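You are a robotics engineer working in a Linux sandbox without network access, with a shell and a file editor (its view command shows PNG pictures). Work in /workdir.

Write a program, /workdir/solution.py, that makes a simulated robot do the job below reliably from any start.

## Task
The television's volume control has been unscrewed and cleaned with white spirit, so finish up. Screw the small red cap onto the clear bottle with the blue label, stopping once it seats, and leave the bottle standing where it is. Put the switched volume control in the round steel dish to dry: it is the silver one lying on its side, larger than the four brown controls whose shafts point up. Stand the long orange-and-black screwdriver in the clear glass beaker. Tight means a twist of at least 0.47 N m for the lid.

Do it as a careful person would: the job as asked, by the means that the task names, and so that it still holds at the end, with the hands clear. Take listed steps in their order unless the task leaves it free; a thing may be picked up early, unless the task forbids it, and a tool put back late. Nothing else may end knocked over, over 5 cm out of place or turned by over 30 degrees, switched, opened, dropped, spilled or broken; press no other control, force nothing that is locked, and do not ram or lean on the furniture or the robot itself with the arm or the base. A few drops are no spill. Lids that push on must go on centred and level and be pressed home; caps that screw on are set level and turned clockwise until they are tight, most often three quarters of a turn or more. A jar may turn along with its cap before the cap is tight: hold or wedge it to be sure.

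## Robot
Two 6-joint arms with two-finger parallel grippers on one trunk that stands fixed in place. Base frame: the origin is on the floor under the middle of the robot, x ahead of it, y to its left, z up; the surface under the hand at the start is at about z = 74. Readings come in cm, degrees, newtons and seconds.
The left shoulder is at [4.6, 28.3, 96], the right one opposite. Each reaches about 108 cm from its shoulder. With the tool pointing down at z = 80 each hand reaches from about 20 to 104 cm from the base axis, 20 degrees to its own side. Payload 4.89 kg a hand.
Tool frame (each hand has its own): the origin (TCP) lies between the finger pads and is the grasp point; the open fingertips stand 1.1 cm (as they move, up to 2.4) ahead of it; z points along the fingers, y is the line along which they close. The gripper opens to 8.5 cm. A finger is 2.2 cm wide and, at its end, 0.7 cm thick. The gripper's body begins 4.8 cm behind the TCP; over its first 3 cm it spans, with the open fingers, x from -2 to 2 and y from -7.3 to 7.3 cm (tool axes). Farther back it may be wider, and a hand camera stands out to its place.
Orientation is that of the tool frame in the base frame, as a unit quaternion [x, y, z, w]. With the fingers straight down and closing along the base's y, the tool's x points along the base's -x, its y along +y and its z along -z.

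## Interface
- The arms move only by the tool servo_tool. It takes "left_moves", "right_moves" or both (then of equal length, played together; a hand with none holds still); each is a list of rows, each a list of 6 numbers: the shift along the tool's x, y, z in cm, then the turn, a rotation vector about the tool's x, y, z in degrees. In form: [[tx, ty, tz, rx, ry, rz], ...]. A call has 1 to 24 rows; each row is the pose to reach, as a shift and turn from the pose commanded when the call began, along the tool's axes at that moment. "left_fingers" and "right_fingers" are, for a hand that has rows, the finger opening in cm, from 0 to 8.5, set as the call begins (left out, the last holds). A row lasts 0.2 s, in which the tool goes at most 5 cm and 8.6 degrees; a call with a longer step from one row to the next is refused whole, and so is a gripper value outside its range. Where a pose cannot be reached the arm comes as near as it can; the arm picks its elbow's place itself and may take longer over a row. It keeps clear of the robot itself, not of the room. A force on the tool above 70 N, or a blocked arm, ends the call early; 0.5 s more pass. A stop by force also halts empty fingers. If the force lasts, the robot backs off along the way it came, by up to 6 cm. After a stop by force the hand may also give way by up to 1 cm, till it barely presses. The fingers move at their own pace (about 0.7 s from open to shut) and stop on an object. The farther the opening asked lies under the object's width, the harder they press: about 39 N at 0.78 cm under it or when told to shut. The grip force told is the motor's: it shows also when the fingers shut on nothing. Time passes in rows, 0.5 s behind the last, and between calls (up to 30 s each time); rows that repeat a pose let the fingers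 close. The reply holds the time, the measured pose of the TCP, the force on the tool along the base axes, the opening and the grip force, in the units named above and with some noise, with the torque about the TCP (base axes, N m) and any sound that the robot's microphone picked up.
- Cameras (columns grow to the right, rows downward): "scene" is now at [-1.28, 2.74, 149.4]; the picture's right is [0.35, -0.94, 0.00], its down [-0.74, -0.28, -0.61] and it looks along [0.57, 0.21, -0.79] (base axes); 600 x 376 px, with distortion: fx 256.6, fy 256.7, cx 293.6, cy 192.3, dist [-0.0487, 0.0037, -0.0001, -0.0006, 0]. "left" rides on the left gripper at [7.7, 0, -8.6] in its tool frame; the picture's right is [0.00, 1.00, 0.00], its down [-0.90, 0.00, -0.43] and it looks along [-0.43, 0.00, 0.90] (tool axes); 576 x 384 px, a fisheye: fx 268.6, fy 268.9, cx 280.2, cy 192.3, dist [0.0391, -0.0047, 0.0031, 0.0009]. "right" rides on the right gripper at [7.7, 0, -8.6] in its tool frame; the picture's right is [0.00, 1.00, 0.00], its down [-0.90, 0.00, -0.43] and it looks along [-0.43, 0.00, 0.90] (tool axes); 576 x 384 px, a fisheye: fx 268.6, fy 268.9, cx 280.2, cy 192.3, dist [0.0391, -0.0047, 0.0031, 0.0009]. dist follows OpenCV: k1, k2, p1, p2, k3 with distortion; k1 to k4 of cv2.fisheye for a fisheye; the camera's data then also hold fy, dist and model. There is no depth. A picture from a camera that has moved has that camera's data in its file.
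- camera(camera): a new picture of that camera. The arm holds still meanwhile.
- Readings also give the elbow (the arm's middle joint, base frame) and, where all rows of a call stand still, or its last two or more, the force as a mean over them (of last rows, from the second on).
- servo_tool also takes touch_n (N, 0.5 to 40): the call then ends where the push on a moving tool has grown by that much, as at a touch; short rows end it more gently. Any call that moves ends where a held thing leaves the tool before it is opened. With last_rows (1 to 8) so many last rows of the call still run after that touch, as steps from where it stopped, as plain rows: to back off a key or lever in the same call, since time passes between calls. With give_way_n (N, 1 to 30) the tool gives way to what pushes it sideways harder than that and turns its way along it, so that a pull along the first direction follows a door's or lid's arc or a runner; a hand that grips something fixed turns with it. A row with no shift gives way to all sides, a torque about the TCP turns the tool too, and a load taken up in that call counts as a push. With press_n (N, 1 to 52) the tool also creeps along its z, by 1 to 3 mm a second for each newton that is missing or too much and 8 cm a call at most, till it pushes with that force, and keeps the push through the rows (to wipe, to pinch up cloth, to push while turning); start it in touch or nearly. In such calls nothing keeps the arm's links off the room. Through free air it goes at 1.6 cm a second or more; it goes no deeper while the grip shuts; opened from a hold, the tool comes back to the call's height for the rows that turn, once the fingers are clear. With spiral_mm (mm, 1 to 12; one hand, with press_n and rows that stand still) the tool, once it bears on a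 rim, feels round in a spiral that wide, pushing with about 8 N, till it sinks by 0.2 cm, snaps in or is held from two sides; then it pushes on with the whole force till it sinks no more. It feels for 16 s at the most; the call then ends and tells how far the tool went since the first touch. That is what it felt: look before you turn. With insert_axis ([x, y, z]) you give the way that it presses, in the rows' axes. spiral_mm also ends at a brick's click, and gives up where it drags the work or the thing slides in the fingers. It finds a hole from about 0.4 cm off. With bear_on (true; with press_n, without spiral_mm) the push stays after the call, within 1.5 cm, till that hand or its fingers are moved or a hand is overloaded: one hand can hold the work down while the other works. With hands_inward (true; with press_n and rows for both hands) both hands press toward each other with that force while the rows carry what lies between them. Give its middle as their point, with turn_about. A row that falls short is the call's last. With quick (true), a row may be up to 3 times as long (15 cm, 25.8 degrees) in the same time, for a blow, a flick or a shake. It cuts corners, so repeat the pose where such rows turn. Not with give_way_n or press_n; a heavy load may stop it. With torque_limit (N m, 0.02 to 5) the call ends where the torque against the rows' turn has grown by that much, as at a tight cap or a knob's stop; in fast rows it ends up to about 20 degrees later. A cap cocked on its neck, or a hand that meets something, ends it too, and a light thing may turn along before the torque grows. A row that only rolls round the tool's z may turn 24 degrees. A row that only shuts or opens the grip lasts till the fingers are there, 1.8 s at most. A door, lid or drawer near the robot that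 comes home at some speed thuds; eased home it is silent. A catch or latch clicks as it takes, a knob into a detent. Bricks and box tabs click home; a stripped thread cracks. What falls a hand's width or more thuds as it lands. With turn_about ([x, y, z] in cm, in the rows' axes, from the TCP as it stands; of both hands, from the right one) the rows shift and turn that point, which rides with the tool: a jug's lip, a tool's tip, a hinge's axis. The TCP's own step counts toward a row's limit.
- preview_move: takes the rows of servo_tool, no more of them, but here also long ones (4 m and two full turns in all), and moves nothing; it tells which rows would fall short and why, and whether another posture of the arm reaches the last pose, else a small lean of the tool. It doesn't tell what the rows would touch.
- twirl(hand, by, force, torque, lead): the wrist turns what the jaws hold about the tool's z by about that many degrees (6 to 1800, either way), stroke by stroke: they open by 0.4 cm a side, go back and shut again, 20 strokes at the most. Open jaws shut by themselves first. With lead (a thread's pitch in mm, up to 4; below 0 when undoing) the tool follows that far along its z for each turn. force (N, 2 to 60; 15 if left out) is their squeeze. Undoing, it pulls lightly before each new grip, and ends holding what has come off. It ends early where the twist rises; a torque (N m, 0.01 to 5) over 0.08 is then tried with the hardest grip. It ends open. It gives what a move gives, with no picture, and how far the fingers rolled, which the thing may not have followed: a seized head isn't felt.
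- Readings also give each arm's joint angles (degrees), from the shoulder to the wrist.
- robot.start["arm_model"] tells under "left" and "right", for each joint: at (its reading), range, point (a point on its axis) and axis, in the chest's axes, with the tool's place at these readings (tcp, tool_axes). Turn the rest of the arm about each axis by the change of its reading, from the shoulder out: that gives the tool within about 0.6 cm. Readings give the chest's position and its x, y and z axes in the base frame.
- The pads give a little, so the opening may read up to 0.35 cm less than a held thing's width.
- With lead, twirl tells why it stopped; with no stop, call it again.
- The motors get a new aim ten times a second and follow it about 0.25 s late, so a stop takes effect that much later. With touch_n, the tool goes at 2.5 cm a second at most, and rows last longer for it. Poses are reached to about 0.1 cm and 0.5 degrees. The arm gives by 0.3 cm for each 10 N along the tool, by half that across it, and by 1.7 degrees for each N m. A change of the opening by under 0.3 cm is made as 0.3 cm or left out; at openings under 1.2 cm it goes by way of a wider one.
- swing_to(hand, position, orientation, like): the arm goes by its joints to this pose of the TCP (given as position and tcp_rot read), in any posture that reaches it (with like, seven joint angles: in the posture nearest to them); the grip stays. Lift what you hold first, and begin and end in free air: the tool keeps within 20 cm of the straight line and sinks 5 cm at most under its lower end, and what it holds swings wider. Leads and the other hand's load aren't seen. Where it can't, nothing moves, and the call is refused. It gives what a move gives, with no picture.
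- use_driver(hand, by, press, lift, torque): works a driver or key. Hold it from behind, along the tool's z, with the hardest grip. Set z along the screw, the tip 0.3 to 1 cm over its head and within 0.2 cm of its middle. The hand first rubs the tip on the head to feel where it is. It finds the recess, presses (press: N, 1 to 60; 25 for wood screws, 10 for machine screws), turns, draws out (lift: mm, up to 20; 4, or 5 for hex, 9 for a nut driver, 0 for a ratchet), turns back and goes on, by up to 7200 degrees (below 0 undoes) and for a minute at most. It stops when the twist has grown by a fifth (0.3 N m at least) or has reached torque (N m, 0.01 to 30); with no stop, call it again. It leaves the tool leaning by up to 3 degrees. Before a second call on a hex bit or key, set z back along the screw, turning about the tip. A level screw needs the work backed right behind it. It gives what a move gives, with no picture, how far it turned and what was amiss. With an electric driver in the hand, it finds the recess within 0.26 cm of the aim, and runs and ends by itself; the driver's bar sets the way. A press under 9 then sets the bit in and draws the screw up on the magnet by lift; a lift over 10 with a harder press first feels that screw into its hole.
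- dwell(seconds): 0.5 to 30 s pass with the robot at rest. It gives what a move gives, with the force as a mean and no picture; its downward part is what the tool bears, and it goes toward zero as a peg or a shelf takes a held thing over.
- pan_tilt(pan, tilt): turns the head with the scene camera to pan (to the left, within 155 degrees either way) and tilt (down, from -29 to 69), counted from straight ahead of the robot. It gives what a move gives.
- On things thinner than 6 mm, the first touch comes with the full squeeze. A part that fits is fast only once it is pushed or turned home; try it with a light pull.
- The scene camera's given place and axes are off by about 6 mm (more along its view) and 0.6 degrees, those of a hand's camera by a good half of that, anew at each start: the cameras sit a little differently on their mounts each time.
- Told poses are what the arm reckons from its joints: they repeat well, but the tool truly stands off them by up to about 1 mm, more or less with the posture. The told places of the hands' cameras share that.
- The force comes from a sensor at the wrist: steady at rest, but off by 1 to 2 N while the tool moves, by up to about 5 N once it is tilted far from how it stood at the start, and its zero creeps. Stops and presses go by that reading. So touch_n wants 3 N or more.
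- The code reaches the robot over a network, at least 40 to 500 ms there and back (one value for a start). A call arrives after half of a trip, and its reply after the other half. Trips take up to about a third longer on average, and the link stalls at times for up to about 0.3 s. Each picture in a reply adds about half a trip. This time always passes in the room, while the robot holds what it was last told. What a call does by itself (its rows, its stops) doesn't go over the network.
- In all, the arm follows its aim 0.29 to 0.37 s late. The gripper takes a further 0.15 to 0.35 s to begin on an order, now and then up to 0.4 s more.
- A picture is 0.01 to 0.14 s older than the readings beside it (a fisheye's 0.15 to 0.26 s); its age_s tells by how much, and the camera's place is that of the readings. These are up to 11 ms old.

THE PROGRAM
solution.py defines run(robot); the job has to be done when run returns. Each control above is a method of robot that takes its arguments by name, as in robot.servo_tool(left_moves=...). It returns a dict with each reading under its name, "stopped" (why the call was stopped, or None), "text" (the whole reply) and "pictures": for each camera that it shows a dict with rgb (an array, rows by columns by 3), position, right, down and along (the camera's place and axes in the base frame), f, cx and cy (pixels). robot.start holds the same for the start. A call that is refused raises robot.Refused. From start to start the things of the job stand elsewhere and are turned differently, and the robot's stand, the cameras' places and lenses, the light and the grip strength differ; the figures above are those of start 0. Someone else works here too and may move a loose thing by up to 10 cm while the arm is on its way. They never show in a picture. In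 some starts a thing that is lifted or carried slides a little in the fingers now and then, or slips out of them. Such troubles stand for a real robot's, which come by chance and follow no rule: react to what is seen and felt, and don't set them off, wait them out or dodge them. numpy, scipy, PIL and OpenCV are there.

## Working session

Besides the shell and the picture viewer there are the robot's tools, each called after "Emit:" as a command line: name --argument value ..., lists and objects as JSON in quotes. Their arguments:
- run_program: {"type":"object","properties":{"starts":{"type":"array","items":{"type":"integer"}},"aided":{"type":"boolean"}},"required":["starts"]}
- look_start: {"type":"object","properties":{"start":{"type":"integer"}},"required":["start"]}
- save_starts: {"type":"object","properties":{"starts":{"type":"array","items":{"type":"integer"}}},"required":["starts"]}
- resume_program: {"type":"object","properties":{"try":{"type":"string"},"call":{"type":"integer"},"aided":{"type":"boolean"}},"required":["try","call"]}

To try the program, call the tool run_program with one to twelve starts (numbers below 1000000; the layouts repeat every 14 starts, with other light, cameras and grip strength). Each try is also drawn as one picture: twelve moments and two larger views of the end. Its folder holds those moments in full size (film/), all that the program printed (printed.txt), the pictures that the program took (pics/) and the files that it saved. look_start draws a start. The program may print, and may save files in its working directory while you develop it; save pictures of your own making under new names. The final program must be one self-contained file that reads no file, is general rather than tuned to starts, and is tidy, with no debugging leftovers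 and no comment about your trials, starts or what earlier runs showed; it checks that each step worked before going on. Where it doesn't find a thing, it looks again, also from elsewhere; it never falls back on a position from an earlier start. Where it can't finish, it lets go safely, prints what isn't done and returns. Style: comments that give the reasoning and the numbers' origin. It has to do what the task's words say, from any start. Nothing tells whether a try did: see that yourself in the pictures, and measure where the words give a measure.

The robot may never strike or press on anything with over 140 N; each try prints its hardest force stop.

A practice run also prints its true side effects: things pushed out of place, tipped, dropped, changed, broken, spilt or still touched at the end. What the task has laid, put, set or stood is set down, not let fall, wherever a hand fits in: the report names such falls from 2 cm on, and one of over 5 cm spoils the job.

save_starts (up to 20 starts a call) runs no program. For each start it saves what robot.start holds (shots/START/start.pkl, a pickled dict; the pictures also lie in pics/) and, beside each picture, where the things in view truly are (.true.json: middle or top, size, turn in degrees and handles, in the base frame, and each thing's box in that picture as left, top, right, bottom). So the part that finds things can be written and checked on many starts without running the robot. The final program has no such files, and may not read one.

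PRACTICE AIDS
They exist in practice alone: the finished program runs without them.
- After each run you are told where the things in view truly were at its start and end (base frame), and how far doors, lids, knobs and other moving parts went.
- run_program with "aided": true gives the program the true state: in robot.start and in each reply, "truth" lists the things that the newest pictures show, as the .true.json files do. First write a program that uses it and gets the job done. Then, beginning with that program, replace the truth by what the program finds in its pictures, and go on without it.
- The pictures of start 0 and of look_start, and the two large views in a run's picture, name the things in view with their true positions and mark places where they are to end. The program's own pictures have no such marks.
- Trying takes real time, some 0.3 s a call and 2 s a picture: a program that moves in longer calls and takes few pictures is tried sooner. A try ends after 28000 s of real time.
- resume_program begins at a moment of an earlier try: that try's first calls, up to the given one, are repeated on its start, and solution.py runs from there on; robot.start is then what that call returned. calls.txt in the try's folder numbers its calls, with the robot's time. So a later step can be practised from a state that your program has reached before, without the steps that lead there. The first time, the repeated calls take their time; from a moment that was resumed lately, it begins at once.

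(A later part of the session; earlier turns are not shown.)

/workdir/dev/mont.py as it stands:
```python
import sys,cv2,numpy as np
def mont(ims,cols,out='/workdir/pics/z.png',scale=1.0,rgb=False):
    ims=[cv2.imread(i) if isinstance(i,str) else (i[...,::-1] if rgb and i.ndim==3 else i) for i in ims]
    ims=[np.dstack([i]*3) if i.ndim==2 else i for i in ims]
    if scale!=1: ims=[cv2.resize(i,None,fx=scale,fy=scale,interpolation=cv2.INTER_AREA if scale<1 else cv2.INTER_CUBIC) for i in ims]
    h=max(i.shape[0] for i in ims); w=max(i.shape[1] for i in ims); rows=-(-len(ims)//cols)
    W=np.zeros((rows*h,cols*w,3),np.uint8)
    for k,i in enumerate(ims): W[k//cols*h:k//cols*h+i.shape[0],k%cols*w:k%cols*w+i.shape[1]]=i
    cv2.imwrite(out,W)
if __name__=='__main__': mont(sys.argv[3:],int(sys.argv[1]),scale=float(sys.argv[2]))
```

```bash
cd /workdir/dev; cat p_plan.py; cat d_log.py
```

```text
# ---------------------------------------------------------------- keeping clear

def posts_of(name, state):
    """Upright cylinders [x, y, radius, top] that cover one of the job's things."""
    x, y = state[:2]
    if name == "bottle":
        return [(x, y, BOTTLE_RADIUS, TABLE + 17), (x, y, 2.9, TABLE + 20), (x, y, 1.9, BOTTLE_TOP + 0.6)]
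    if name == "dish":
        return [(*(state[:2] + DISH_RADIUS * level(a)[:2]), 0.7, DISH_TOP) for a in range(0, 360, 12)]
    if name == "beaker":
        return [(x, y, BEAKER_RADIUS + 0.5, BEAKER_TOP + 0.2)]
    return [(x, y, radius, z + 0.8 * radius)
            for (x, y, z), radius in zip(placed(BALLS[name][:, :3], state), BALLS[name][:, 3])]


def covered(points, places, margin):
    """Which points lie within the margin of where these things stand."""
    inside = np.zeros(points.shape[:-1], bool)
    for name, state in places.items():
        for x, y, radius, _ in [(*state[:2], DISH_RADIUS + 1, 0)] if name == "dish" else posts_of(name, state):
            inside |= np.linalg.norm(points[..., :2] - (x, y), axis=-1) < radius + margin
    return inside


class Bench:
    """The bench's edges, the walls beside it and the heights of the clutter on it."""

    def __init__(self, views):
        self.sheet = sheet = Sheet((85, -5), (50, 70), 0.5)
        # The edges are where the light top meets the dark floor.
        light, = sheet.means(views, TABLE, "light")
        xs, ys = sheet.xy[:, 0, 0], sheet.xy[0, :, 1]
        rise = ndimage.gaussian_filter1d(light[:, np.abs(ys) < 30].mean(1), 1.5, order=1)
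        self.front = xs[np.argmax(rise * (xs < 70))]
        rise = ndimage.gaussian_filter1d(np.median(light[np.abs(xs - self.front - 15) < 14], axis=0), 1.5, order=1)
        self.left = ys[(rise < -0.06) & (ys > 20)].max(initial=35)
        # A spot is empty at some height if any picture shows bare bench through it.
        levels = np.arange(0, 14.1, 0.5)
        empty = np.array([sheet.most(views, TABLE + z, "bare") > 0.5 for z in levels])
        self.height = np.where(empty.any(0), levels[empty.argmax(0)], levels[-1]) * self.holds(sheet.xy, 1.5)
        self.free = None

    def holds(self, points, margin=0.0):
        return (points[..., 0] > self.front + margin) & (points[..., 1] < self.left - margin)

    def leave_out(self, places):
        """Takes the job's things out of the clutter: they may be moved, and are tracked one by one."""
        taken = (self.height > 0) & ~covered(self.sheet.xy, places, 1.0)
        # Small parts lie flat: nothing is taken to be higher than it is wide.
        width = ndimage.maximum_filter(ndimage.distance_transform_edt(taken), 5)
        self.height = np.minimum(self.height, width) * taken
        self.free = ndimage.distance_transform_edt(np.arange(0, 22, 0.5) >= self.height[..., None], 0.5)

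    def distance(self, points):
        """From each point to the nearest clutter or wall."""
        index = np.moveaxis((points - (*self.sheet.low, TABLE)) / 0.5, -1, 0)
        x, y, z = np.moveaxis(points, -1, 0)
        clutter = ndimage.map_coordinates(self.free, index, order=1, mode="nearest") + np.maximum(z - TABLE - 22, 0)
        # The bench stands in a niche: the wall on its left begins 21 cm behind
        # its front edge, 6 cm beside it, and the back wall is 77 cm behind that edge.
        side = np.hypot(np.maximum(self.front + 21 - x, 0), np.maximum(self.left + 6 - y, 0))
        return np.minimum(clutter, np.minimum(side, self.front + 77 - x))


class Room:
    """What one arm has to keep clear of: bench, clutter, the things (but those `without`)
    and the other arm, as it stands or at each of `other_poses`."""

    def __init__(self, arm, without=(), gap=None, load=None, other_poses=None):
        job, other = arm.job, arm.other
        self.arm, self.bench = arm, job.bench
        self.gap, self.load = arm.gap if gap is None else gap, arm.load if load is None else load
        self.posts = np.reshape([post for name, state in job.places.items() if name not in without
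                                 for post in posts_of(name, state)], (-1, 4))
        _, balls, radii = other.solve(other.pose if other_poses is None else other_poses, other.gap, other.load)
        self.other, self.other_radii = balls.reshape(-1, 3), np.tile(radii, len(balls))

    def clearance(self, poses):
        """The least free distance at each pose; minus infinity if it is out of reach."""
        good, balls, radii = self.arm.solve(poses, self.gap, self.load)
        free = np.full(len(good), -np.inf)
        if not good.any():
            return free
        balls = balls[good]
        # The fingers, the smallest balls, come down to the bench on purpose.
        off = np.where(radii > 0.55, balls[..., 2] - TABLE, np.inf)
        if len(self.posts):
            out = np.linalg.norm(balls[..., None, :2] - self.posts[:, :2], axis=-1) - self.posts[:, 2]
            over = balls[..., None, 2] - self.posts[:, 3]
            away = np.hypot(np.maximum(out, 0), np.maximum(over, 0)) + np.minimum(np.maximum(out, over), 0)
            off = np.minimum(off, away.min(2))
        if self.bench:
            off = np.minimum(off, self.bench.distance(balls))
        away = cdist(balls.reshape(-1, 3), self.other) - self.other_radii
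        free[good] = (np.minimum(off, away.min(1).reshape(off.shape)) - radii).min(1)
        return free

    def along(self, waypoints):
        """The least clearance on straight lines through the waypoints."""
        waypoints = [self.arm.unwound(pose) for pose in waypoints]
        return self.clearance(np.vstack([waypoints[:1], between(waypoints, 1.5, 5.0)])).min()

    def route(self, start, goal):
        """A short way with plenty of room, by at most two raised waypoints; None if there is none."""
        def around(pose):
            inward = unit(at_height(self.arm.base - pose[:3], 0))
            options = [shifted(pose, up * UP + back * inward) for up in (0, 7, 14, 22, 30)
                       for back in (0, 10, 22) if pose[2] + up < max(TABLE + 42, pose[2] + 8)]
            return [self.arm.unwound(p) for p in options]

        def cost(a, b):
            rows = between([a, b], 2.5, 6.0)
            free = self.clearance(rows)
            if free.min() < floor:
                return np.inf
            # Close shaves cost extra, since a loose thing may have been shifted meanwhile,
            # and so does carrying a thing where it would fall to the floor.
            extra = 0.4 * np.mean(np.maximum(7 - free, 0) ** 2)
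            if self.arm.held:
                extra += 10 * np.mean(~self.bench.holds(rows, 8))
            return (np.linalg.norm(b[:3] - a[:3]) + 0.1 * np.hypot(*(b - a)[3:])) * (1 + extra)

        here, there = self.clearance(np.array([start, goal]))
        floor = min(1.5, there - 0.2, here - 0.2 if here > -np.inf else 0.0)
        if there < -0.6:
            return None
        firsts = [(cost(start, a), a) for a in around(start) + [self.arm.home]]
        lasts = [(cost(b, goal), b) for b in around(goal)]
        best, way = np.inf, None
        for ends, a, b in sorted(((ca + cb, a, b) for ca, a in firsts for cb, b in lasts),
                                 key=lambda option: option[0]):
            if ends + np.linalg.norm(b[:3] - a[:3]) < best:
                total = ends + cost(a, b)
                if total < best:
                    best, way = total, [start, a, b, goal]
        return way


def choose(options, clearance, what):
    """The best of the (drawback, plan) options: the one with the most clearance, counted
    up to 2.5 cm, less its drawback. The balls and the clutter map are a little oversize."""
    best, chosen = -np.inf, None
    for drawback, plan in sorted(options, key=lambda option: option[0]):
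        if 2.5 - drawback <= best:
            break
        free = clearance(plan)
        if free > -0.3 and min(free, 2.5) + 3 * min(free - 0.5, 0) - drawback > best:
            best, chosen = min(free, 2.5) + 3 * min(free - 0.5, 0) - drawback, plan
    LOG.append((what, round(float(best), 2)))
    if chosen is None:
        raise Trouble(f"there is no room to {what}")
    return chosen


# ================= development wrapper (not part of the final program)
import pickle, time, traceback
LOG = []
NAMES={'lid':'cap','white spirit bottle':'bottle','switched volume control':'control','steel parts dish':'dish','cross screwdriver':'screwdriver','lab beaker':'beaker'}
_T, _SHOTS, _OUT, _TAG, _JOB = {}, [], [], ['survey'], [None]
def _say(*a, loud=False):
    line=f"{_JOB[0].reading['t']:6.1f} "+' '.join(str(x) for x in a); _OUT.append(line)
    if loud: print(line)
def _flush():
    if LOG: _say('     ', ' '.join(str(x) for x in LOG)); LOG.clear()
def _upd(r):
    for t in r.get('truth',[]):
        if t['name'] in NAMES:
            n=NAMES[t['name']]; old=_T.get(n); _T[n]=t
            if old and apart(old['centre'],t['centre'])>1 and n in _JOB[0].places: _say('TRUTH moved',n,old['centre'],t['centre'])
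def _true(n):
    t=_T[n]; return np.array([*(t['handles'][0] if n=='screwdriver' else t['centre']),t['yaw'],0.])
def _err(n,s):
    if s is None: return 'NONE'
    txt=str(np.round(s,1))
    if n in _T: t=_true(n); txt+=f' err {np.round(s[:3]-t[:3],2)}'+(f' {wrap(s[3]-t[3]):.0f}' if n in('control','screwdriver') else '')
    if n=='screwdriver' and n in _T:
        d=unit(np.array(_T[n]['centre'])-_true(n)[:3]); txt+=f' truepitch {np.degrees(np.arcsin(d[2])):.1f}'
    return txt
def _wrap(cls,name,after=None,tag=False):
    f=getattr(cls,name)
    def g(self,*a,**k):
        if tag: _flush(); _TAG.append(name+(' '+a[0] if a and isinstance(a[0],str) else '')); _say('>',_TAG[-1])
        try: r=f(self,*a,**k)
        finally:
            if tag: _TAG.pop()
        if after: after(self,r,*a,**k)
        _flush(); return r
    setattr(cls,name,g)
_pic=Arm.picture
def _picture(self):
    robot=self.job.robot; cam=robot.camera; got=[]
    class P:
        def __getattr__(s,n): return getattr(robot,n)
        def camera(s,**k): got.append(cam(**k)); return got[-1]
    self.job.robot=P()
    try: v=_pic(self)
    finally: self.job.robot=robot
    _upd(got[0]); j=self.job
    _SHOTS.append((_TAG[-1],self.side,v.picture,{k:x for k,x in j.reading.items() if k not in('pictures','truth')},dict(_T),{n:s.copy() for n,s in j.places.items()},[(a.side,a.held.name,a.held.state_at(a.pose)) for a in (j.left,j.right) if a.held]))
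    _say(f'  pic{len(_SHOTS)-1}',self.side,np.round(self.pose,1)); return v
Arm.picture=_picture
_send=Arm.send
def _sendl(self,rows,fingers=None,**k):
    r=_send(self,rows,fingers,**k); rd=self.job.reading
    heard=[l for l in rd['text'].split('\n') if 'heard' in l]
    if r or heard or not np.any(rows): _say('  ',self.side,np.round(self.pose,2),'F',self.read('force'),'gap',self.gap,self.read('gripper_force'),(r or '')[:80],heard)
    return r
Arm.send=_sendl
_wrap(Job,'find',lambda j,r,n,*a:_say('  find',n,_err(n,r)))
_wrap(Job,'neck_moved',lambda j,r,v:_say('  neck',_err('bottle',j.places['bottle']),np.round(j.places['bottle'][:2],2)))
_wrap(Job,'refit',lambda j,r,arm,*a:_say('  refit',_err(arm.held.name,arm.held.state)))
_wrap(Job,'single_out_control',lambda j,r,*a:_say('  control',_err('control',j.places.get('control')),'bench',j.bench.front,j.bench.left),True)
for _n in ('survey','locate','pick_up','let_go','hold_bottle','set_cap','tighten','dry_control','stand_screwdriver','watch','insert','turn_cap_over','regain_cap'):
    if hasattr(Job,_n): _wrap(Job,_n,None,True)
_init=Job.__init__
def _initl(self,robot): _init(self,robot); _JOB[0]=self
Job.__init__=_initl
_tinit=Trouble.__init__
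def _tl(self,*a):
    _tinit(self,*a)
    if 'reach over' not in a[0]: _flush(); _say('TROUBLE',*a)
Trouble.__init__=_tl
_run=run
def run(robot):
    np.set_printoptions(suppress=True,linewidth=200); t0=time.process_time()
    try: _run(robot)
    except Exception: _OUT.append(traceback.format_exc()); print(traceback.format_exc()[-600:])
    finally:
        _flush(); _say('end cpu',round(time.process_time()-t0),'pics',len(_SHOTS),loud=True)
        open('log.txt','w').write('\n'.join(_OUT)+'\n'); pickle.dump(_SHOTS,open('shots.pkl','wb')); pickle.dump({a.side:a.mount for a in (_JOB[0].left,_JOB[0].right)},open('mount.pkl','wb'))
```

```bash
cd /workdir/dev; sed -n 1,300p p_job.py
```

```text
# ---------------------------------------------------------------- the job

def pinch(name, state, heading, lean):
    """The pose whose pads hold a low thing's middle, their lowest corners 0.25 cm above what it lies on."""
    a = np.radians(lean)
    z = max(underside(name, state), TABLE) + 0.25 + 2.3 * np.cos(a) + 1.1 * abs(np.sin(a))
    return pose_at(at_height(state, z) - 1.25 * np.sin(a) * level(heading), heading, lean)


def on_cap(foot, heading, lean):
    """The pose that grips an upright cap with the fingertips just short of its lower edge."""
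    return pose_at(foot[:3] + 2.75 * UP - 0.3 * level(heading), heading, lean)


class Job:
    def __init__(self, robot):
        self.robot, self.reading = robot, robot.start
        self.left, self.right = Arm(self, "left"), Arm(self, "right")
        self.bench, self.places, self.wanted = None, {}, list(FINDERS)
        self.surveys, self.control_known = 0, False

    # ------------------------------------------------ moving and looking

    def travel(self, arm, goal, **options):
        way = Room(arm).route(arm.pose, arm.unwound(goal))
        if way is None:
            raise Trouble(f"the {arm.side} arm has no clear way")
        arm.follow(between(way, *((2.5, 5.0) if arm.held else (4.5, 7.4))), **options)
        arm.way_out = None

    def park(self, arm):
        if np.abs(arm.pose - arm.home).max() > 2:
            self.travel(arm, arm.home)

    def find(self, name, views, sheet):
        """Looks for a thing in these pictures, and notes its state if it is there."""
        sheet.allowed = self.bench.holds(sheet.xy, -2)
        if name == "control":
            others = {other: state for other, state in self.places.items() if other != name}
            sheet.allowed &= ~covered(sheet.xy, others, 0.5)
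            if self.control_known:
                sheet.allowed &= self.bench.sheet.pick(self.bench.height, sheet.xy) < 1
        state = FINDERS[name](views, sheet)
        if state is not None:
            self.places[name] = state
        return state

    def spot(self, name, view):
        """Looks as far from a thing's last place as somebody may have moved it."""
        return self.find(name, [view], Sheet(self.places[name], 18, 0.1))

    def survey(self):
        """Both hands photograph the whole bench from above; each new survey from other places."""
        views, sideways = [], (0, -1, 1)[self.surveys % 3]
        for arm in (self.right, self.left):
            self.park(arm.other)
            taken = []
            for pose in SURVEY[arm.side] + np.array([-3 * abs(sideways), 6 * sideways, 0, 20 * sideways, 0]):
                if Room(arm, gap=8.5).clearance(pose)[0] > 1:
                    self.travel(arm, pose, fingers=8.5)
                    taken.append(arm.picture())
            if arm.mount is None:
                arm.mount, _ = calibrate(taken)
            views += [View(view.picture, view.frame, view.gap, arm.mount) for view in taken]
        self.surveys += 1
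        self.bench = self.bench or Bench(views)
        sheet = Sheet((82, -8), (44, 62), 0.2)
        self.places.pop("cap", None)
        for name in self.wanted:
            if name != "control" or self.control_known:
                self.find(name, views, sheet)
        self.bench.leave_out(self.places)
        if not self.control_known:
            self.single_out_control(views, sheet)
        self.park(self.left)

    def single_out_control(self, views, sheet):
        """Takes a close look at the likeliest lumps. From then on all others count as clutter."""
        sheet.allowed = self.bench.holds(sheet.xy) & ~covered(sheet.xy, self.places, 0.5)
        seen = []
        for _, _, state in rank_controls(views, sheet)[:3]:
            for pose in self.viewpoints(self.left, state, 23, (0, 15, 30, 45))[:1]:
                self.travel(self.left, pose)
                near = Sheet(state, 14, 0.1)
                near.allowed = ~covered(near.xy, self.places, 0.5)
                seen += [(worth, close, state) for worth, _, close in rank_controls([self.left.picture()], near)]
            # The control is worth 0.25 or more, other lumps under 0.15.
            if any(worth > 0.22 for worth, _, _ in seen):
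                break
        worth, close, state = max(seen, key=lambda one: one[0], default=(0, None, None))
        if worth > 0.15:
            self.places["control"], self.control_known = close, True
            self.bench.leave_out({"control": state})
            self.bench.leave_out(self.places)

    def viewpoints(self, arm, target, distance, tilts, headings=None, without=(), other_poses=None):
        """Poses with a free line of sight to the target, the best first, their cameras well apart.
        The target is put 15 degrees off the middle of the picture, away from the fingers."""
        camera, sight = np.array([7.7, 0, -8.6]), np.array([-np.sin(np.radians(10)), 0, np.cos(np.radians(10))])
        line = np.array([(*(camera + t * sight), 1.0) for t in np.arange(6, distance - 7, 3)])
        if headings is None:
            headings = arm.facing(target) + np.array(sorted(range(-150, 151, 25), key=abs))
        options = list(product(enumerate(headings), enumerate(tilts)))
        poses = np.array([pose_at(target[:3], heading, tilt - 10) for (_, heading), (_, tilt) in options])
        poses[:, :3] -= tool_axes(poses) @ (camera + distance * sight)
        free = Room(arm, without, 8.5, line, other_poses).clearance(poses)
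        worth = np.minimum(free, 5) - np.array([0.1 * i + 0.4 * j for (i, _), (j, _) in options])
        chosen, cameras = [], poses[:, :3] + tool_axes(poses) @ camera
        for i in np.argsort(-worth):
            if free[i] > 1 and all(np.linalg.norm(cameras[i] - cameras[j]) > 12 for j in chosen):
                chosen.append(i)
        return list(poses[chosen])

    def locate(self, name, arm):
        """Looks for a thing near its last place, from up to three sides."""
        if name not in self.places:
            raise Trouble(f"the {name} has not been seen")
        target = at_height(self.places[name], min(self.places[name][2], TABLE + 17))
        tilts = (35, 50) if name == "bottle" else (10, 25, 40, 55)
        for pose in self.viewpoints(arm, target, 30, tilts, without=[name])[:3]:
            self.travel(arm, pose, fingers=8.5)
            if self.spot(name, arm.picture()) is not None:
                return
        raise Trouble(f"the {name} is not where it was")

    # ------------------------------------------------ picking up and setting down

    def grip_room(self, arm, name, grip):
        """The clearance on the way down to a grip."""
        return Room(arm, [name], OPENING[name]).along([grip, raised(grip, HOVER)])

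    def pick_up(self, name, plan):
        """plan(state) gives arm and grip. The hand looks from above the grip,
        and goes down only when the thing is still where the plan has it."""
        if name not in self.places:
            raise Trouble(f"the {name} has not been seen")
        for _ in range(5):
            planned = self.places[name]
            arm, grip = plan(planned)
            self.park(arm.other)
            self.travel(arm, raised(grip, HOVER), fingers=OPENING[name])
            view = arm.picture()
            if "beaker" in self.places and apart(self.places["beaker"], grip) < 25:
                self.spot("beaker", view)
            state = self.spot(name, view)
            if state is None:
                self.locate(name, arm)
                continue
            # The control is gripped alike whichever way its shaft points.
            turn = wrap(2 * (state[3] - planned[3])) / 2 if name == "control" else wrap(state[3] - planned[3])
            grip = shifted(swung(grip, planned, turn), at_height(state[:2] - planned[:2], 0))
            if (apart(state, planned) > 2 or abs(turn) > 20 or abs(state[2] - planned[2]) > 0.3
                    or self.grip_room(arm, name, grip) < -0.4):
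                continue
            arm.line(raised(grip, HOVER))
            if not arm.enter(grip) or arm.pose[2] < grip[2] + 0.4:
                self.grasp(arm, name)
            arm.leave()
            if arm.held:
                return arm
        raise Trouble(f"the {name} could not be gripped")

    def grasp(self, arm, name):
        """Shuts the fingers, and opens them again unless they stop at the thing's width."""
        arm.fingers(0)
        if WIDTH[name][0] < arm.gap < WIDTH[name][1]:
            arm.held = Held(name, self.places.pop(name), arm.pose)
        else:
            arm.fingers(OPENING[name])

    def lower(self, arm, pose):
        """Lowers the load toward a pose till it touches; gives the height above that pose."""
        if not arm.enter(raised(pose, 1.2), touch_n=5):
            arm.enter(raised(pose, -2), 0.25, 3)
        return arm.pose[2] - pose[2]

    def release(self, arm):
        """Opens the fingers just clear of the load; gives the state in which it is left."""
        held, arm.held = arm.held, None
        self.places[held.name] = held.state_at(arm.pose)
        arm.fingers(arm.gap + 1.7)
        return self.places[held.name]

    def free_spot(self, arm):
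        """A bare place on the bench, and a heading at which the hand can rock to and fro over it."""
        grid = Sheet((self.bench.front + 22, np.sign(arm.base[1]) * 5), (12, 35), 3).at(TABLE).reshape(-1, 3)
        bare = self.bench.holds(grid, 10) & (self.bench.distance(grid) > 5) & ~covered(grid, self.places, 6)
        options = [(0.02 * apart(place, arm.pose) + 0.005 * abs(turn), (place, arm.facing(place) + turn))
                   for place in grid[bare] for turn in range(-90, 91, 30)]
        room = Room(arm, gap=6.5, load=np.zeros((0, 4)))
        return choose(options, lambda spot: room.along([pose_at(spot[0] + up * UP, spot[1], lean) for up, lean in (
            (HOVER + 3, 45), (3, 45), (3, -45), (HOVER + 3, -45))]), f"set the {arm.held.name} down")

    def set_right(self, arm, turn):
        """Sets the load down on a free spot, and there changes its pitch by that turn. The hand
        can lean 45 degrees either way over the bench, so it takes a new grip for each quarter turn."""
        name, (place, heading) = arm.held.name, self.free_spot(arm)
        pitches = arm.held.state[4] + np.linspace(0, turn, round(abs(turn) / 90) + 1)
        lean = -45 * np.sign(turn * arm.held.aligned)
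        for pitch in pitches:
            rest = resting(name, place, 0, pitch)
            if not arm.held:
                # After the turn the pads' reach along the bench has become their reach
                # downward: it has to be such that the thing lands before the fingertips.
                grip = pinch(name, self.places[name], heading, lean)
                grip[:2] = (self.places[name][:3] - np.sign(lean) * (grip[2] - rest[2]) * level(heading))[:2]
                arm.follow(between([arm.pose, raised(arm.pose, 0.6), raised(grip, 0.6), grip], 0.5))
                self.grasp(arm, name)
                if not arm.held:
                    break
                arm.line(raised(arm.pose, 2.5))
            down = arm.unwound(arm.held.pose_for(0, rest, heading, pitch))
            if pitch == pitches[0]:
                self.travel(arm, raised(down, HOVER))
            arm.line(raised(down, 2.5))
            self.lower(arm, down)
            self.release(arm)
            arm.way_out = raised(arm.pose, HOVER)
        arm.leave()

    def refit(self, arm, views, shape, spread, image):
        """Measures anew how the load sits in the fingers, since it may have slid."""
        guess = arm.held.state_at(arm.pose)
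        fits = []
        for along, pitch in product((0, -0.8, 0.8), (0, -10, 10)):
            fits.append(fit_shape(views, shape, [*placed([along, 0, 0], guess), guess[3], guess[4] + pitch],
                                  spread, image))
            if fits[0][1] > 0.9:
                break
        state, share = max(fits, key=lambda fit: fit[1])
        LOG.append(("refit", [round(f[1], 2) for f in fits]))
        if share < 0.4:
            raise Trouble(f"the {arm.held.name} does not sit in the fingers as it should")
        arm.held.state, arm.held.pose = state, arm.pose

    def let_go(self):
        """Puts back what the hands still hold, and takes them out of the way."""
        for arm in (self.right, self.left):
            if arm.gap < 1.5:
                arm.held = None
            elif not arm.held and arm.way_out is not None:
                arm.fingers(arm.gap + 1.7)
            arm.leave()
        for arm in sorted((self.right, self.left), key=lambda arm: arm.held is not None):
            if arm.held:
                self.travel(arm, raised(arm.held.source, HOVER))
                self.lower(arm, arm.held.source)
                self.release(arm)
                arm.leave()
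            self.park(arm)

    # ------------------------------------------------ the cap

    def cap_bottle(self):
        if "bottle" not in self.places:
            raise Trouble("the bottle has not been seen")
        lean = self.stroke_lean()
        self.pick_up("cap", lambda state: self.plan_cap_grip(state, lean))
        self.right.held.state[3] = self.right.held.pose[3]
        self.hold_bottle()
        self.set_cap()
        self.tighten(lean)
        self.wanted.remove("cap")
        self.let_go()

    def stroke(self, lean):
        """The grips at the start and at the end of one clockwise stroke on the seated cap."""
        foot = at_height(self.places["bottle"], CAP_SEAT + 0.15)
        return [on_cap(foot, self.right.facing(foot) + side * STROKE / 2, lean) for side in (1, -1)]

    def stroke_lean(self):
        """The bottle's top is too far and too high for fingers that point straight down."""
        room = Room(self.right, ["bottle"], OPENING["cap"])

        def clearance(lean):
            first, last = self.stroke(lean)
            return room.along([raised(first, 6), first, last, raised(last, 6)])

        return choose([(0.02 * lean, lean) for lean in range(25, 56, 5)], clearance, "turn the cap")

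    def plan_cap_grip(self, state, lean):
        arm, foot = self.right, at_height(state, TABLE)
        options = [(0.005 * abs(turn), on_cap(foot, arm.facing(foot) + turn, lean)) for turn in range(-150, 151, 10)]
        return arm, choose(options, lambda grip: self.grip_room(arm, "cap", grip), "grip the cap")

    def over_neck(self, height):
        """The pose that holds the cap level with its mouth this high above the neck."""
        neck = self.places["bottle"]
        return self.right.held.pose_for(-CAP_HEIGHT / 2, neck[:3] + height * UP,
                                        self.right.facing(neck) + STROKE / 2, 90)

    def neck_moved(self, view):
        """Measures the neck's place; tells whether it is far from where it was taken to be."""
        before = self.places["bottle"]
        neck = find_neck(view, before)
        if neck is None:
            self.left.leave()
            self.locate("bottle", self.left)
```

```bash
cd /workdir/dev; sed -n 300,560p p_job.py; cat ld.py; cat rep.py
```

```text
            self.locate("bottle", self.left)
            return True
        self.places["bottle"] = neck
        return apart(neck, before) > 1.0

    def hold_bottle(self):
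        """The right hand brings the cap over the neck and watches it; the left
        one takes the bottle by the label, lightly, from the side."""
        right, left = self.right, self.left
        for _ in range(4):
            self.travel(right, self.over_neck(3))
            if self.neck_moved(right.picture()):
                self.park(left)
                continue
            # The pads have to reach just past the bottle's axis, and the palm has to stay off it.
            bottle = at_height(self.places["bottle"], TABLE + 12.5)
            room = Room(left, ["bottle"], 8.5, other_poses=between(self.stroke(right.pose[4]), 5, 20))

            def way(heading):
                return [pose_at(bottle - back * level(heading), heading, 65) for back in (9.6, 0.6)]

            before, hold = choose([(0.01 * abs(heading + 45), way(heading)) for heading in range(-90, 31, 5)],
                                  room.along, "hold the bottle")
            self.travel(left, before, fingers=8.5)
            self.neck_moved(right.picture())
            if apart(self.places["bottle"], bottle) > 0.3:
                continue
            if not left.enter(hold, touch_n=5):
                # The bottle is 7.6 cm wide: this makes about 10 N.
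                left.fingers(7.0)
                if left.read("gripper_force") > 3:
                    return
                left.fingers(8.5)
            left.leave()
        raise Trouble("the bottle could not be held")

    def set_cap(self):
        """Neck and cap are measured in the same picture, so that the camera's errors cancel."""
        arm = self.right
        arm.way_out = arm.pose
        for _ in range(2):
            view = arm.picture()
            if self.neck_moved(view):
                raise Trouble("the bottle is not in the left hand")
            self.refit(arm, [view], CAP, (0.5, 0.5, 0.5, 0, 10), "not_red")
            arm.align(self.over_neck(0.8))
        # The cap slides 1.55 cm over the neck before it meets the thread.
        if not arm.enter(self.over_neck(-2.4), 0.25, 4):
            raise Trouble("the cap met no neck")
        if arm.pose[2] > self.over_neck(-1.0)[2]:
            arm.send(np.zeros((4, 6)), press_n=8, spiral_mm=4, insert_axis=list(-arm.frame[1][2]))
            LOG.append(self.reading["text"][:300])
        if arm.pose[2] > self.over_neck(-1.0)[2]:
            raise Trouble("the cap stands on the neck's rim")

    def torque(self):
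        return np.mean([self.robot.dwell(seconds=0.5)["right_torque"][2] for _ in range(2)])

    def tighten(self, lean):
        """Turns the cap stroke by stroke, about the bottle's axis. The sensor's zero shifts with
        the hand's heading, so the twist that counts is the drop when the fingers let go."""
        arm, neck = self.right, self.places["bottle"]
        first, last = self.stroke(lean)
        arm.held, arm.way_out = None, None
        self.left.fingers(6.3)
        zeros, turned, twist = [(first[3], self.torque())], 0.0, 0.0
        while turned < 900:
            while twist < TIGHT and arm.pose[3] > last[3] + 1:
                # Once the cap seats, the twist grows by about 0.035 N m a degree.
                step = min(np.clip((TIGHT + 0.03 - twist) / 0.04, 2, 14), arm.pose[3] - last[3])
                rows = [swung(arm.pose, neck, -step * share) for share in (0.25, 0.5, 0.75, 1, 1, 1)]
                arm.follow(rows, press_n=6, insert_axis=list(-arm.frame[1][2]))
                turned += step
                twist = max(twist, arm.read("torque")[2] - np.interp(arm.pose[3], *zip(*sorted(zeros))))
                LOG.append((round(turned), round(float(twist), 2), round(float(arm.pose[2]), 2)))
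            loaded = self.torque()
            arm.fingers(5.0)
            arm.way_out = raised(arm.pose, 4)
            zeros = [(arm.pose[3], self.torque())]
            twist = loaded - zeros[0][1]
            LOG.append(("twist", round(float(twist), 2)))
            if twist > TIGHT - 0.08:
                if turned < 120:
                    raise Trouble("the cap has jammed")
                return
            for pose in (on_cap(at_height(neck, CAP_SEAT + 0.15), (first[3] + arm.pose[3]) / 2, lean), first):
                arm.align(pose)
                zeros.append((arm.pose[3], self.torque()))
            arm.way_out = raised(first, 4)
            arm.fingers(0)
            # The bare neck is 2.9 cm wide, and twisting it would break the bottle.
            if not WIDTH["cap"][0] < arm.gap < WIDTH["cap"][1]:
                raise Trouble("the cap has come off the neck")
        raise Trouble("the cap does not get tight")

    # ------------------------------------------------ the control

    def dry_control(self):
        if "dish" not in self.places:
            raise Trouble("the dish has not been seen")
        arm = self.pick_up("control", self.plan_control_grip)
        for _ in range(4):
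            dish = self.places["dish"]
            self.travel(arm, raised(self.plan_in_dish(arm, arm.pose[3]), HOVER))
            if self.spot("dish", arm.picture()) is None:
                self.locate("dish", arm.other)
                self.park(arm.other)
            elif apart(self.places["dish"], dish) < 2:
                if abs(self.lower(arm, self.plan_in_dish(arm, arm.pose[3]))) < 0.9:
                    break
                arm.leave()
        else:
            raise Trouble("the dish's floor was not met")
        state = self.release(arm)
        arm.leave()
        view = arm.picture()
        state, match = match_control([view], at_height(state, DISH_FLOOR + 1.2), 1.5)
        LOG.append(("in dish", round(float(match), 2)))
        self.places["control"] = state
        if self.spot("dish", view) is None or match < 0.2 or apart(state, self.places["dish"]) > 5:
            raise Trouble("the control is not seen in the dish")
        self.wanted.remove("control")
        self.let_go()

    def plan_control_grip(self, state):
        """Across the shaft, on the round cans; end to end only where that has no room."""
        options = []
        for arm, quarter, turn, lean in product((self.left, self.right), range(4), (0, -15, 15), range(-30, 51, 10)):
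            grip = arm.unwound(pinch("control", state, state[3] + 90 * quarter + turn, lean))
            drawback = (0.02 * abs(lean) + 0.04 * abs(turn) + 1.5 * (quarter % 2)
                        + 0.002 * abs(grip[3]) + 0.5 * (arm is self.right))
            options.append((drawback, (arm, grip)))
        return choose(options, lambda plan: self.grip_room(plan[0], "control", plan[1]), "grip the control")

    def plan_in_dish(self, arm, heading):
        middle = at_height(self.places["dish"], DISH_FLOOR + 1.2)
        room = Room(arm, gap=arm.gap + 1.7, load=np.zeros((0, 4)))
        options = [(0.005 * abs(turn), arm.held.pose_for(0, middle, heading + turn, arm.held.state[4]))
                   for turn in range(-180, 180, 15)]
        return choose(options, lambda pose: room.along([pose, raised(pose, HOVER)]), "reach into the dish")

    # ------------------------------------------------ the screwdriver

    def stand_screwdriver(self):
        if "beaker" not in self.places:
            raise Trouble("the beaker has not been seen")
        arm = self.pick_up("screwdriver", self.plan_driver_grip)
        watcher = arm.other
        for _ in range(4):
            beaker = self.places["beaker"]
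            heading = self.plan_insertion(arm, arm.held)
            way = self.insertion(arm.held, heading)
            self.travel(arm, way[0])
            view = self.watch(watcher, way)
            if view is None:
                self.locate("beaker", watcher)
            elif apart(self.places["beaker"], beaker) < 2:
                self.refit(arm, [arm.picture(), view], SCREWDRIVER, (1, 0, 1, 0, 10), "rgb")
                if self.insert(arm, self.insertion(arm.held, heading)):
                    break
            self.park(watcher)
        else:
            raise Trouble("the beaker's floor was not met")
        view = watcher.picture()
        state, _ = fit_shape([view], SCREWDRIVER, self.places["screwdriver"], (1, 1, 0.3, 15, 6))
        LOG.append(("stands", round(float(edge_match([view], SCREWDRIVER, state)[0]), 2)))
        self.wanted.remove("screwdriver")
        self.let_go()

    def plan_driver_grip(self, state):
        """From the handle's end, the camera toward the tip, leaning so that the
        hand still points downward once the screwdriver is upright."""
        def clearance(plan):
            arm, grip = plan
            free = self.grip_room(arm, "screwdriver", grip)
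            try:
                if free > -0.3:
                    self.plan_insertion(arm, Held("screwdriver", state, grip))
            except Trouble:
                return -np.inf
            return free

        options = [(0.03 * abs(lean + 40) + 1.0 * (arm is self.left), (arm, pinch("screwdriver", state, state[3] + 180, lean)))
                   for arm in (self.right, self.left) for lean in range(-50, 11, 10)]
        return choose(options, clearance, "grip the screwdriver")

    def insertion(self, held, heading):
        """Poses over the beaker, with the tip on its floor, leaning on its rim, and clear of it. Left alone,
        the screwdriver rests with its tip at the wall and leans by 28 degrees, so it is put nearly so."""
        beaker = self.places["beaker"]
        tip = at_height(beaker, BEAKER_FLOOR) - 2.0 * level(heading)
        over, down, leaning = (held.pose_for(DRIVER_TIP, place, heading, tilt - 90) for place, tilt in
                               ((at_height(beaker, BEAKER_TOP + 2.5), 12), (tip, 12), (tip, 24)))
        return [over, down, leaning, backed(leaning, 7)]

    def plan_insertion(self, arm, held):
        room = Room(arm, ["screwdriver"], 5.0, np.zeros((0, 4)))
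        facing = arm.facing(self.places["beaker"])
        return choose([(0.005 * abs(turn), facing + turn) for turn in range(-160, 161, 20)],
                      lambda heading: room.along(self.insertion(held, heading)), "reach over the beaker")

    def watch(self, arm, way):
        """Brings the free hand to where it sees beaker and screwdriver from the side; gives its picture."""
        target = at_height(self.places["beaker"], BEAKER_TOP + 5)
        headings = [way[0][3] + side * turn for turn in (90, 110, 70, 130, 50, 150) for side in (1, -1)]
        for pose in self.viewpoints(arm, target, 34, (50, 60, 40), headings, ["beaker"], np.array(way))[:2]:
            self.travel(arm, pose, fingers=8.5)
            view = arm.picture()
            if self.spot("beaker", view) is not None:
                return view
        return None

    def insert(self, arm, way):
        """Stands the screwdriver in the beaker, or comes back up if that is not there."""
        over, down, leaning, clear = way
        beaker = self.places["beaker"]
        arm.line(over)
        height = self.lower(arm, down)
        seen = self.spot("beaker", arm.other.picture())
        LOG.append(("floor", round(float(height), 2)))
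        if abs(height) > 1.2 or seen is None or apart(seen, beaker) > 1.2:
            arm.leave()
            return False
        arm.follow(between([arm.pose, arm.unwound(raised(leaning, height))], 0.5, 2))
        self.release(arm)
        arm.way_out = raised(clear, height)
        arm.leave()
        return True

    # ------------------------------------------------ all together

    def attempt(self, step):
        """Tries a step up to five times, each after a fresh look; gives the last trouble if it fails."""
        trouble = None
        for _ in range(5):
            try:
                if trouble:
                    self.let_go()
                if trouble or not self.surveys:
                    self.survey()
                return step()
            except (Trouble, self.robot.Refused) as error:
                trouble = error
                print(f"Trouble: {error}.")
        return trouble


def run(robot):
    job = Job(robot)
    for step, text in ((job.cap_bottle, "the cap is not screwed on"),
                       (job.dry_control, "the volume control is not in the dish"),
                       (job.stand_screwdriver, "the screwdriver is not in the beaker")):
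        trouble = job.attempt(step)
        if trouble:
            print(f"Not done: {text}, since {trouble}.")
            job.let_go()
import pickle,glob,sys,os,time
for f in ['p_head.py','p_arm.py','p_view.py','p_find.py','p_plan.py','p_job.py']:
    if os.path.exists('/workdir/dev/'+f): exec(compile(open('/workdir/dev/'+f).read(),f,'exec'))
from mont import mont
np.set_printoptions(suppress=True,precision=2,linewidth=200)
def shots(r): return pickle.load(open(f'/workdir/runs/{r}/shots.pkl','rb'))
def frame(rd,c): return np.array(rd[c+'_position']),Rotation.from_quat(rd[c+'_tcp_rot']).as_matrix()
RUNS=sorted(os.path.basename(os.path.dirname(p)) for p in glob.glob('/workdir/runs/0[01]*/shots.pkl') if p.split('/')[-2][:3] in('006','007','010'))
def mk(s,m=np.zeros(6)):
    v=View(s[2],frame(s[3],s[1]),s[3][s[1]+'_finger_gap'],m); v.tag,v.cam,v.rd,v.T=s[0],s[1],s[3],s[4]; v.places,v.held=(s[5],s[6]) if len(s)>5 else (None,None); return v
def mounts(r,S):
    f=f'/workdir/runs/{r}/mount.pkl'
    if not os.path.exists(f):
        M={}
        for c in ('left','right'):
            M[c],sh=calibrate([mk(s) for s in S if s[0]=='survey' and s[1]==c][:4])
            if sh<0.9: print('calib',r,c,sh)
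        pickle.dump(M,open(f,'wb'))
    return pickle.load(open(f,'rb'))
def views(r):
    S=shots(r); M=mounts(r,S)
    return [mk(s,M[s[1]]) for s in S if s[1]!='scene']
def crop(v,c,half,size=200,im=None):
    u=v.project(np.array(c,float)[:3]); h=270*half/np.linalg.norm(v.place-c[:3]); k=size/(2*h)
    A=np.array([[k,0,-k*(u[0]-h)],[0,k,-k*(u[1]-h)]])
    return cv2.warpAffine(v.picture['rgb'] if im is None else im,A,(size,size),flags=cv2.INTER_CUBIC),lambda px:np.asarray(px)@A[:,:2].T+A[:,2]
def dots(im,U,col=(0,255,0),r=0):
    for u in np.reshape(U,(-1,2)): cv2.circle(im,(int(round(u[0])),int(round(u[1]))),r,col,-1)
    return im
def u8(a,k=255): return np.clip(a*k,0,255).astype(np.uint8)
LOG=[]
def true(v,n):
    t=v.T[n]; c=t['handles'][0] if n=='screwdriver' else t['centre']; return np.array([*c,t['yaw'],0.])
def err(s,t,n): return 'NONE' if s is None else ' '.join(f'{a:5.2f}' for a in s[:2]-t[:2])+(f' {wrap(s[3]-t[3]):5.1f}' if n in('control','screwdriver') else '')

def hpose(v):
    p,A=v.frame; h=bearing(A[:,1])-90; return pose_at(p,h,np.degrees(np.arctan2(A[:,2]@level(h),-A[2,2])))
def allruns(lo): return sorted(os.path.basename(os.path.dirname(p)) for p in glob.glob('/workdir/runs/*/shots.pkl') if p.split('/')[-2][:3]>=lo)
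def rep(f,a,b):
    s=open(f).read(); assert s.count(a)==1,(f,a,s.count(a)); open(f,'w').write(s.replace(a,b))
```

```bash
cd /workdir; ls runs | tail -20; ls runs/020_start44 runs/020_start44/pics runs/021_start48/pics; cat runs/020_start44/printed.txt | cut -c1-250 | head -40; echo; cat runs/021_start48/printed.txt | cut -c1-250 | head -40; cat dev/mont.py; ls dev
```

```text
010_start27
010_start30
010_start32
011_start21
012_start1
013_start1
014_start42
014_start44
014_start45
014_start46
014_start47
014_start48
014_start49
015_start47
016_start47
017_start47
018_start47
019_start47
020_start44
021_start48
runs/020_start44:
calls.txt
film
film.png
pics
printed.txt
solution.py

runs/020_start44/pics:
168_left.json
168_left.png
170_left.json
170_left.png
172_left.json
172_left.png
174_left.json
174_left.png

runs/021_start48/pics:
212_left.json
212_left.png
214_left.json
214_left.png
217_left.json
217_left.png
219_left.json
219_left.png
[102.14, 8.92, 76.87] [1.0, -1.0, 2.7] 6.47 0.7
[102.18, 8.93, 76.89] [1.1, -0.8, 1.4] 1.75 1.4
[102.19, 8.94, 76.87] [1.5, -0.9, 1.5] 2.69 0.0
[102.19, 8.94, 76.87] [1.5, -0.9, 1.4] 0.0 29.3

[86.23, 1.99, 76.75] [-0.8, -0.7, 0.7] 6.53 0.2
[86.36, 2.06, 77.32] [1.2, 0.3, 10.3] 4.08 31.5
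[86.32, 2.04, 77.35] [-0.6, -0.4, 0.6] 5.03 0.0
[86.39, 2.05, 77.55] [-1.3, -0.3, 4.0] 2.72 31.6
import sys,cv2,numpy as np
def mont(ims,cols,out='/workdir/pics/z.png',scale=1.0,rgb=False):
    ims=[cv2.imread(i) if isinstance(i,str) else (i[...,::-1] if rgb and i.ndim==3 else i) for i in ims]
    ims=[np.dstack([i]*3) if i.ndim==2 else i for i in ims]
    if scale!=1: ims=[cv2.resize(i,None,fx=scale,fy=scale,interpolation=cv2.INTER_AREA if scale<1 else cv2.INTER_CUBIC) for i in ims]
    h=max(i.shape[0] for i in ims); w=max(i.shape[1] for i in ims); rows=-(-len(ims)//cols)
    W=np.zeros((rows*h,cols*w,3),np.uint8)
    for k,i in enumerate(ims): W[k//cols*h:k//cols*h+i.shape[0],k%cols*w:k%cols*w+i.shape[1]]=i
    cv2.imwrite(out,W)
if __name__=='__main__': mont(sys.argv[3:],int(sys.argv[1]),scale=float(sys.argv[2]))
base.py
build.sh
d_log.py
explore.py
explore2.py
ld.py
mont.py
old_find.py
p_arm.py
p_find.py
p_head.py
p_job.py
p_plan.py
p_view.py
rep.py
t1.py
t10.py
t11.py
t12.py
t13.py
t14.py
t15.py
t16.py
t17.py
t18.py
t19.py
t2.py
t20.py
t21.py
t22.py
t23.py
t24.py
t25.py
t26.py
t27.py
t28.py
t29.py
t3.py
t30.py
t31.py
t32.py
t33.py
t4.py
t5.py
t6.py
t7.py
t8.py
t9.py
x_all.py
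x_cap.py
x_cap2.py
x_drop.py
x_g.py
x_t.py
x_turn.py
```

```bash
cd /workdir; for r in 014_start44 014_start48; do echo == $r; grep -n -A22 '> dry_control' runs/$r/log.txt | cut -c1-220 | head -60; done
```

```text
== 014_start44
65: 235.1 > dry_control
66- 235.1 > pick_up control
67- 241.1   pic14 left [101.7   9.1  87.3 -17.5  29.8]
68- 241.1   find control [102.8   9.   75.2  80.6   0. ] err [-0.42  0.19  0.  ] -1
69- 241.1       ('grip the control', -0.31) [(0.23, 0.46), (0.08, 0.25)]
70- 250.7    left [102.16   8.92  77.09  -9.29  30.11] F [ 0.2 -0.3  6.2] gap 4.17 35.1  []
71- 255.3    left [89.31 17.11 87.55 -9.38 30.13] F [ 1.6 -0.8  1.9] gap 0.0 11.9 stopped in row 8 (left hand): the held thing left the tool; the commanded pose i ['heard: thud']
72- 255.3       ('reach into the dish', 1.55)
73- 255.3 TROUBLE the control slipped out of the fingers
74- 255.3 > let_go
75- 259.1 > survey
76- 262.5   pic15 right [ 51.  -34.  104.  -20.1 -21.8]
77- 266.2   pic16 right [ 65.  -50.  107.9 -20.   -0.5]
78- 270.5   pic17 right [ 65.  -18.  107.9 -19.7   0.3]
79- 274.4   pic18 right [ 87.  -28.1 108.  -15.3   9.8]
80- 282.5   pic19 left [ 52.9  10.  104.  -19.7 -22.1]
81- 286.0   pic20 left [ 60.1  23.  108.  -20.1  -0.2]
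82- 290.1   pic21 left [ 77.   -2.  108.  -29.8  -0.1]
83- 293.8   pic22 left [ 91.1  13.9 106.  -30.2  15.2]
84- 293.8   find bottle [89.  -3.4 98.3  0.  90. ] err [ 0.1  0.  12.2]
85- 293.8       [0.43, 0.14]
86- 293.8   find dish [56.2 38.6 78.2  0.  90. ] err [0.1 0.1 2.1]
87- 293.8       [0.76, 0.31]
--
94: 305.6 > dry_control
95- 305.6 > pick_up control
96- 310.3   pic23 left [ 78.8  13.7  86.9 -80.2  -0. ]
97- 310.3   find beaker NONE
98- 310.3       ('grip the control', 2.34) [0.43, 0.36]
99- 310.3   find control [ 79.1  13.5  75.2  94.  180. ] err [-0.23  0.11  0.1 ] 174
100- 310.3       [(0.34, 0.37), (0.03, 0.4)]
101- 319.8    left [ 79.08  13.72  76.67 -86.27  -0.08] F [-0.2 -0.4  1.1] gap 3.85 36.8  []
102- 327.4   pic24 left [ 56.2  38.8  88.6 -85.8  -0.2]
103- 327.4   find dish [55.9 38.7 78.2  0.  90. ] err [-0.2  0.2  2.1]
104- 327.4       ('reach into the dish', 1.92) [0.45, 0.2]
105- 334.4    left [ 55.93  38.87  78.06 -85.79  -0.32] F [-0.6 -0.4  1. ] gap 3.85 37.1 stopped in row 7 (left hand): the force on the tool changed by as much as was as []
106- 336.4    left [ 55.93  38.86  78.06 -85.79  -0.32] F [-0.9 -0.5  0.3] gap 5.6 0.0  []
107- 340.1   pic25 left [ 56.2  38.9  88.6 -85.8   0.3]
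108- 340.1   find dish [56.  38.6 78.2  0.  90. ] err [-0.1  0.1  2.1]
109- 340.1       ('reach into the dish', 1.92) ('in dish', 0.47) [0.65, 0.16]
110- 340.1 > let_go
111- 344.5 > stand_screwdriver
112- 344.5 > pick_up screwdriver
113- 349.2   pic26 right [ 61.7   4.7  87.3 -28.1  10. ]
114- 349.2   find beaker [73.2  1.5 83.3  0.  90. ] err [ 0.1 -0.2  4.6]
115- 349.2       ('reach over the beaker', 2.5) ('reach over the beaker', 2.5) ('reach over the beaker', 2.43) ('grip the screwdriver', 1.0) [0.7, 0.32]
116- 349.2   find screwdriver [ 62.3   4.5  75.5 508.4  -4.3] err [ 0.26 -0.08  0.  ] -5 truepitch 0.0
== 014_start48
65: 223.4 > dry_control
66- 223.4 > pick_up control
67- 228.9   pic14 left [91.7  2.  87.   2.3 10. ]
68- 228.9   find control [92.2  1.3 75.2  2.9  0. ] err [-0.   0.2  0. ] -0
69- 228.9       ('grip the control', 2.3) [(0.59, 0.65), (0.03, 0.23)]
70- 233.4   pic15 left [ 91.8   1.3  87.3 -12.3  10.1]
71- 233.4   find control [92.2  1.4 75.2  2.9  0. ] err [0.02 0.26 0.  ] -0
72- 233.4       ('grip the control', 1.68) [(0.53, 0.59), (0.06, 0.33)]
73- 242.4    left [ 91.71   1.44  76.75 -11.88  10.05] F [ 0.3 -0.3  1.1] gap 3.6 31.8  []
74- 244.0    left [ 91.87   1.37  84.17 -12.3   10.  ] F [ 0.5 -0.1  0.2] gap 0.0 25.1 stopped in row 6 (left hand): the held thing left the tool; the commanded pose i []
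75- 244.0 TROUBLE the control slipped out of the fingers
76- 244.0 > let_go
77- 248.8 > survey
78- 252.6   pic16 right [ 51. -34. 104. -20. -22.]
79- 256.0   pic17 right [ 65.  -50.  108.  -20.1   0.1]
80- 260.0   pic18 right [ 64.9 -18.  108.1 -20.   -0.2]
81- 263.6   pic19 right [ 87.  -27.9 108.  -14.9  10. ]
82- 270.5   pic20 left [ 53.   10.  104.1 -19.8 -21.9]
83- 273.8   pic21 left [ 60.   23.  108.  -19.9   0.1]
84- 277.7   pic22 left [ 77.   -2.  107.9 -30.1  -0.2]
85- 282.0   pic23 left [ 90.9  13.9 106.  -30.1  15. ]
86- 282.0   find bottle [80.6 -7.6 98.3  0.  90. ] err [-0.1 -0.4 12.2]
87- 282.0       [0.29, 0.12]
--
96: 293.1 > dry_control
97- 293.1 > pick_up control
98- 299.7   pic24 left [  86.1    1.9   87.2 -104.7   20.4]
99- 299.7   find control [ 86.    1.6  75.2 349.8 180. ] err [0.08 0.38 0.1 ] -178
100- 299.7       ('grip the control', 0.39) [(0.49, 0.57), (0.03, 0.19)]
101- 308.5    left [ 86.33   2.05  77.3  -99.91  20.  ] F [ 1.6  0.2 10.3] gap 4.08 31.2  []
102- 316.4   pic25 left [  57.9   31.1   89.1 -100.5   19.9]
103- 316.4   find dish [57.6 30.6 78.2  0.  90. ] err [0.2 0.2 2.1]
104- 316.4       ('reach into the dish', 2.02) [0.62, 0.25]
105- 322.5    left [  57.97   31.05   79.33 -100.39   20.37] F [-0.6 -0.8  2. ] gap 3.64 31.1 stopped in row 5 (left hand): the force on the tool changed by as much as was as []
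106- 324.5    left [  57.97   31.05   79.34 -100.39   20.37] F [-0.9 -0.7  0.4] gap 5.36 0.0  []
107- 327.7 TRUTH moved control [57.4, 30.1, 87.2] [58.7, 28.7, 76.5]
108- 327.7   pic26 left [  57.8   31.    89.1 -100.4   19.8]
109- 327.7   find dish [57.6 30.6 78.2  0.  90. ] err [0.2 0.2 2.1]
110- 327.7       ('reach into the dish', 2.02) ('in dish', 0.5) [0.64, 0.16]
111- 327.7 > let_go
112- 332.2 > stand_screwdriver
113- 332.2 > pick_up screwdriver
114- 336.5   pic27 right [ 60.9 -35.2  87.2 -61.2 -40.1]
115- 336.5   find screwdriver [ 60.4 -34.3  75.5 119.4  -4.3] err [-0.16  0.02  0.  ] -1 truepitch 0.0
116- 336.5       ('reach over the beaker', 2.5) ('grip the screwdriver', 2.5) [0.36, 0.0, 0.92, 0.47]
117- 345.0    right [ 60.71 -34.99  76.79 -60.65 -40.12] F [0.2 0.3 1.2] gap 3.4 31.8  []
118- 355.4       ('reach over the beaker', 2.5)
```

```bash
cd /workdir; cat runs/020_start44/solution.py | head -40; python dev/mont.py 4 0.8 runs/020_start44/pics/*left.png runs/021_start48/pics/*left.png
```

```text
import numpy as np
def run(robot):
    def say(r): print(r['left_position'],r['left_force'],r['left_finger_gap'],r['left_gripper_force'])
    say(robot.start); robot.camera(camera='left')
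    for g in (0,None,0):
        r=robot.servo_tool(left_moves=[[0]*6]*4,left_fingers=g if g is not None else r['left_finger_gap']+0.9); say(r)
        robot.camera(camera='left')
```

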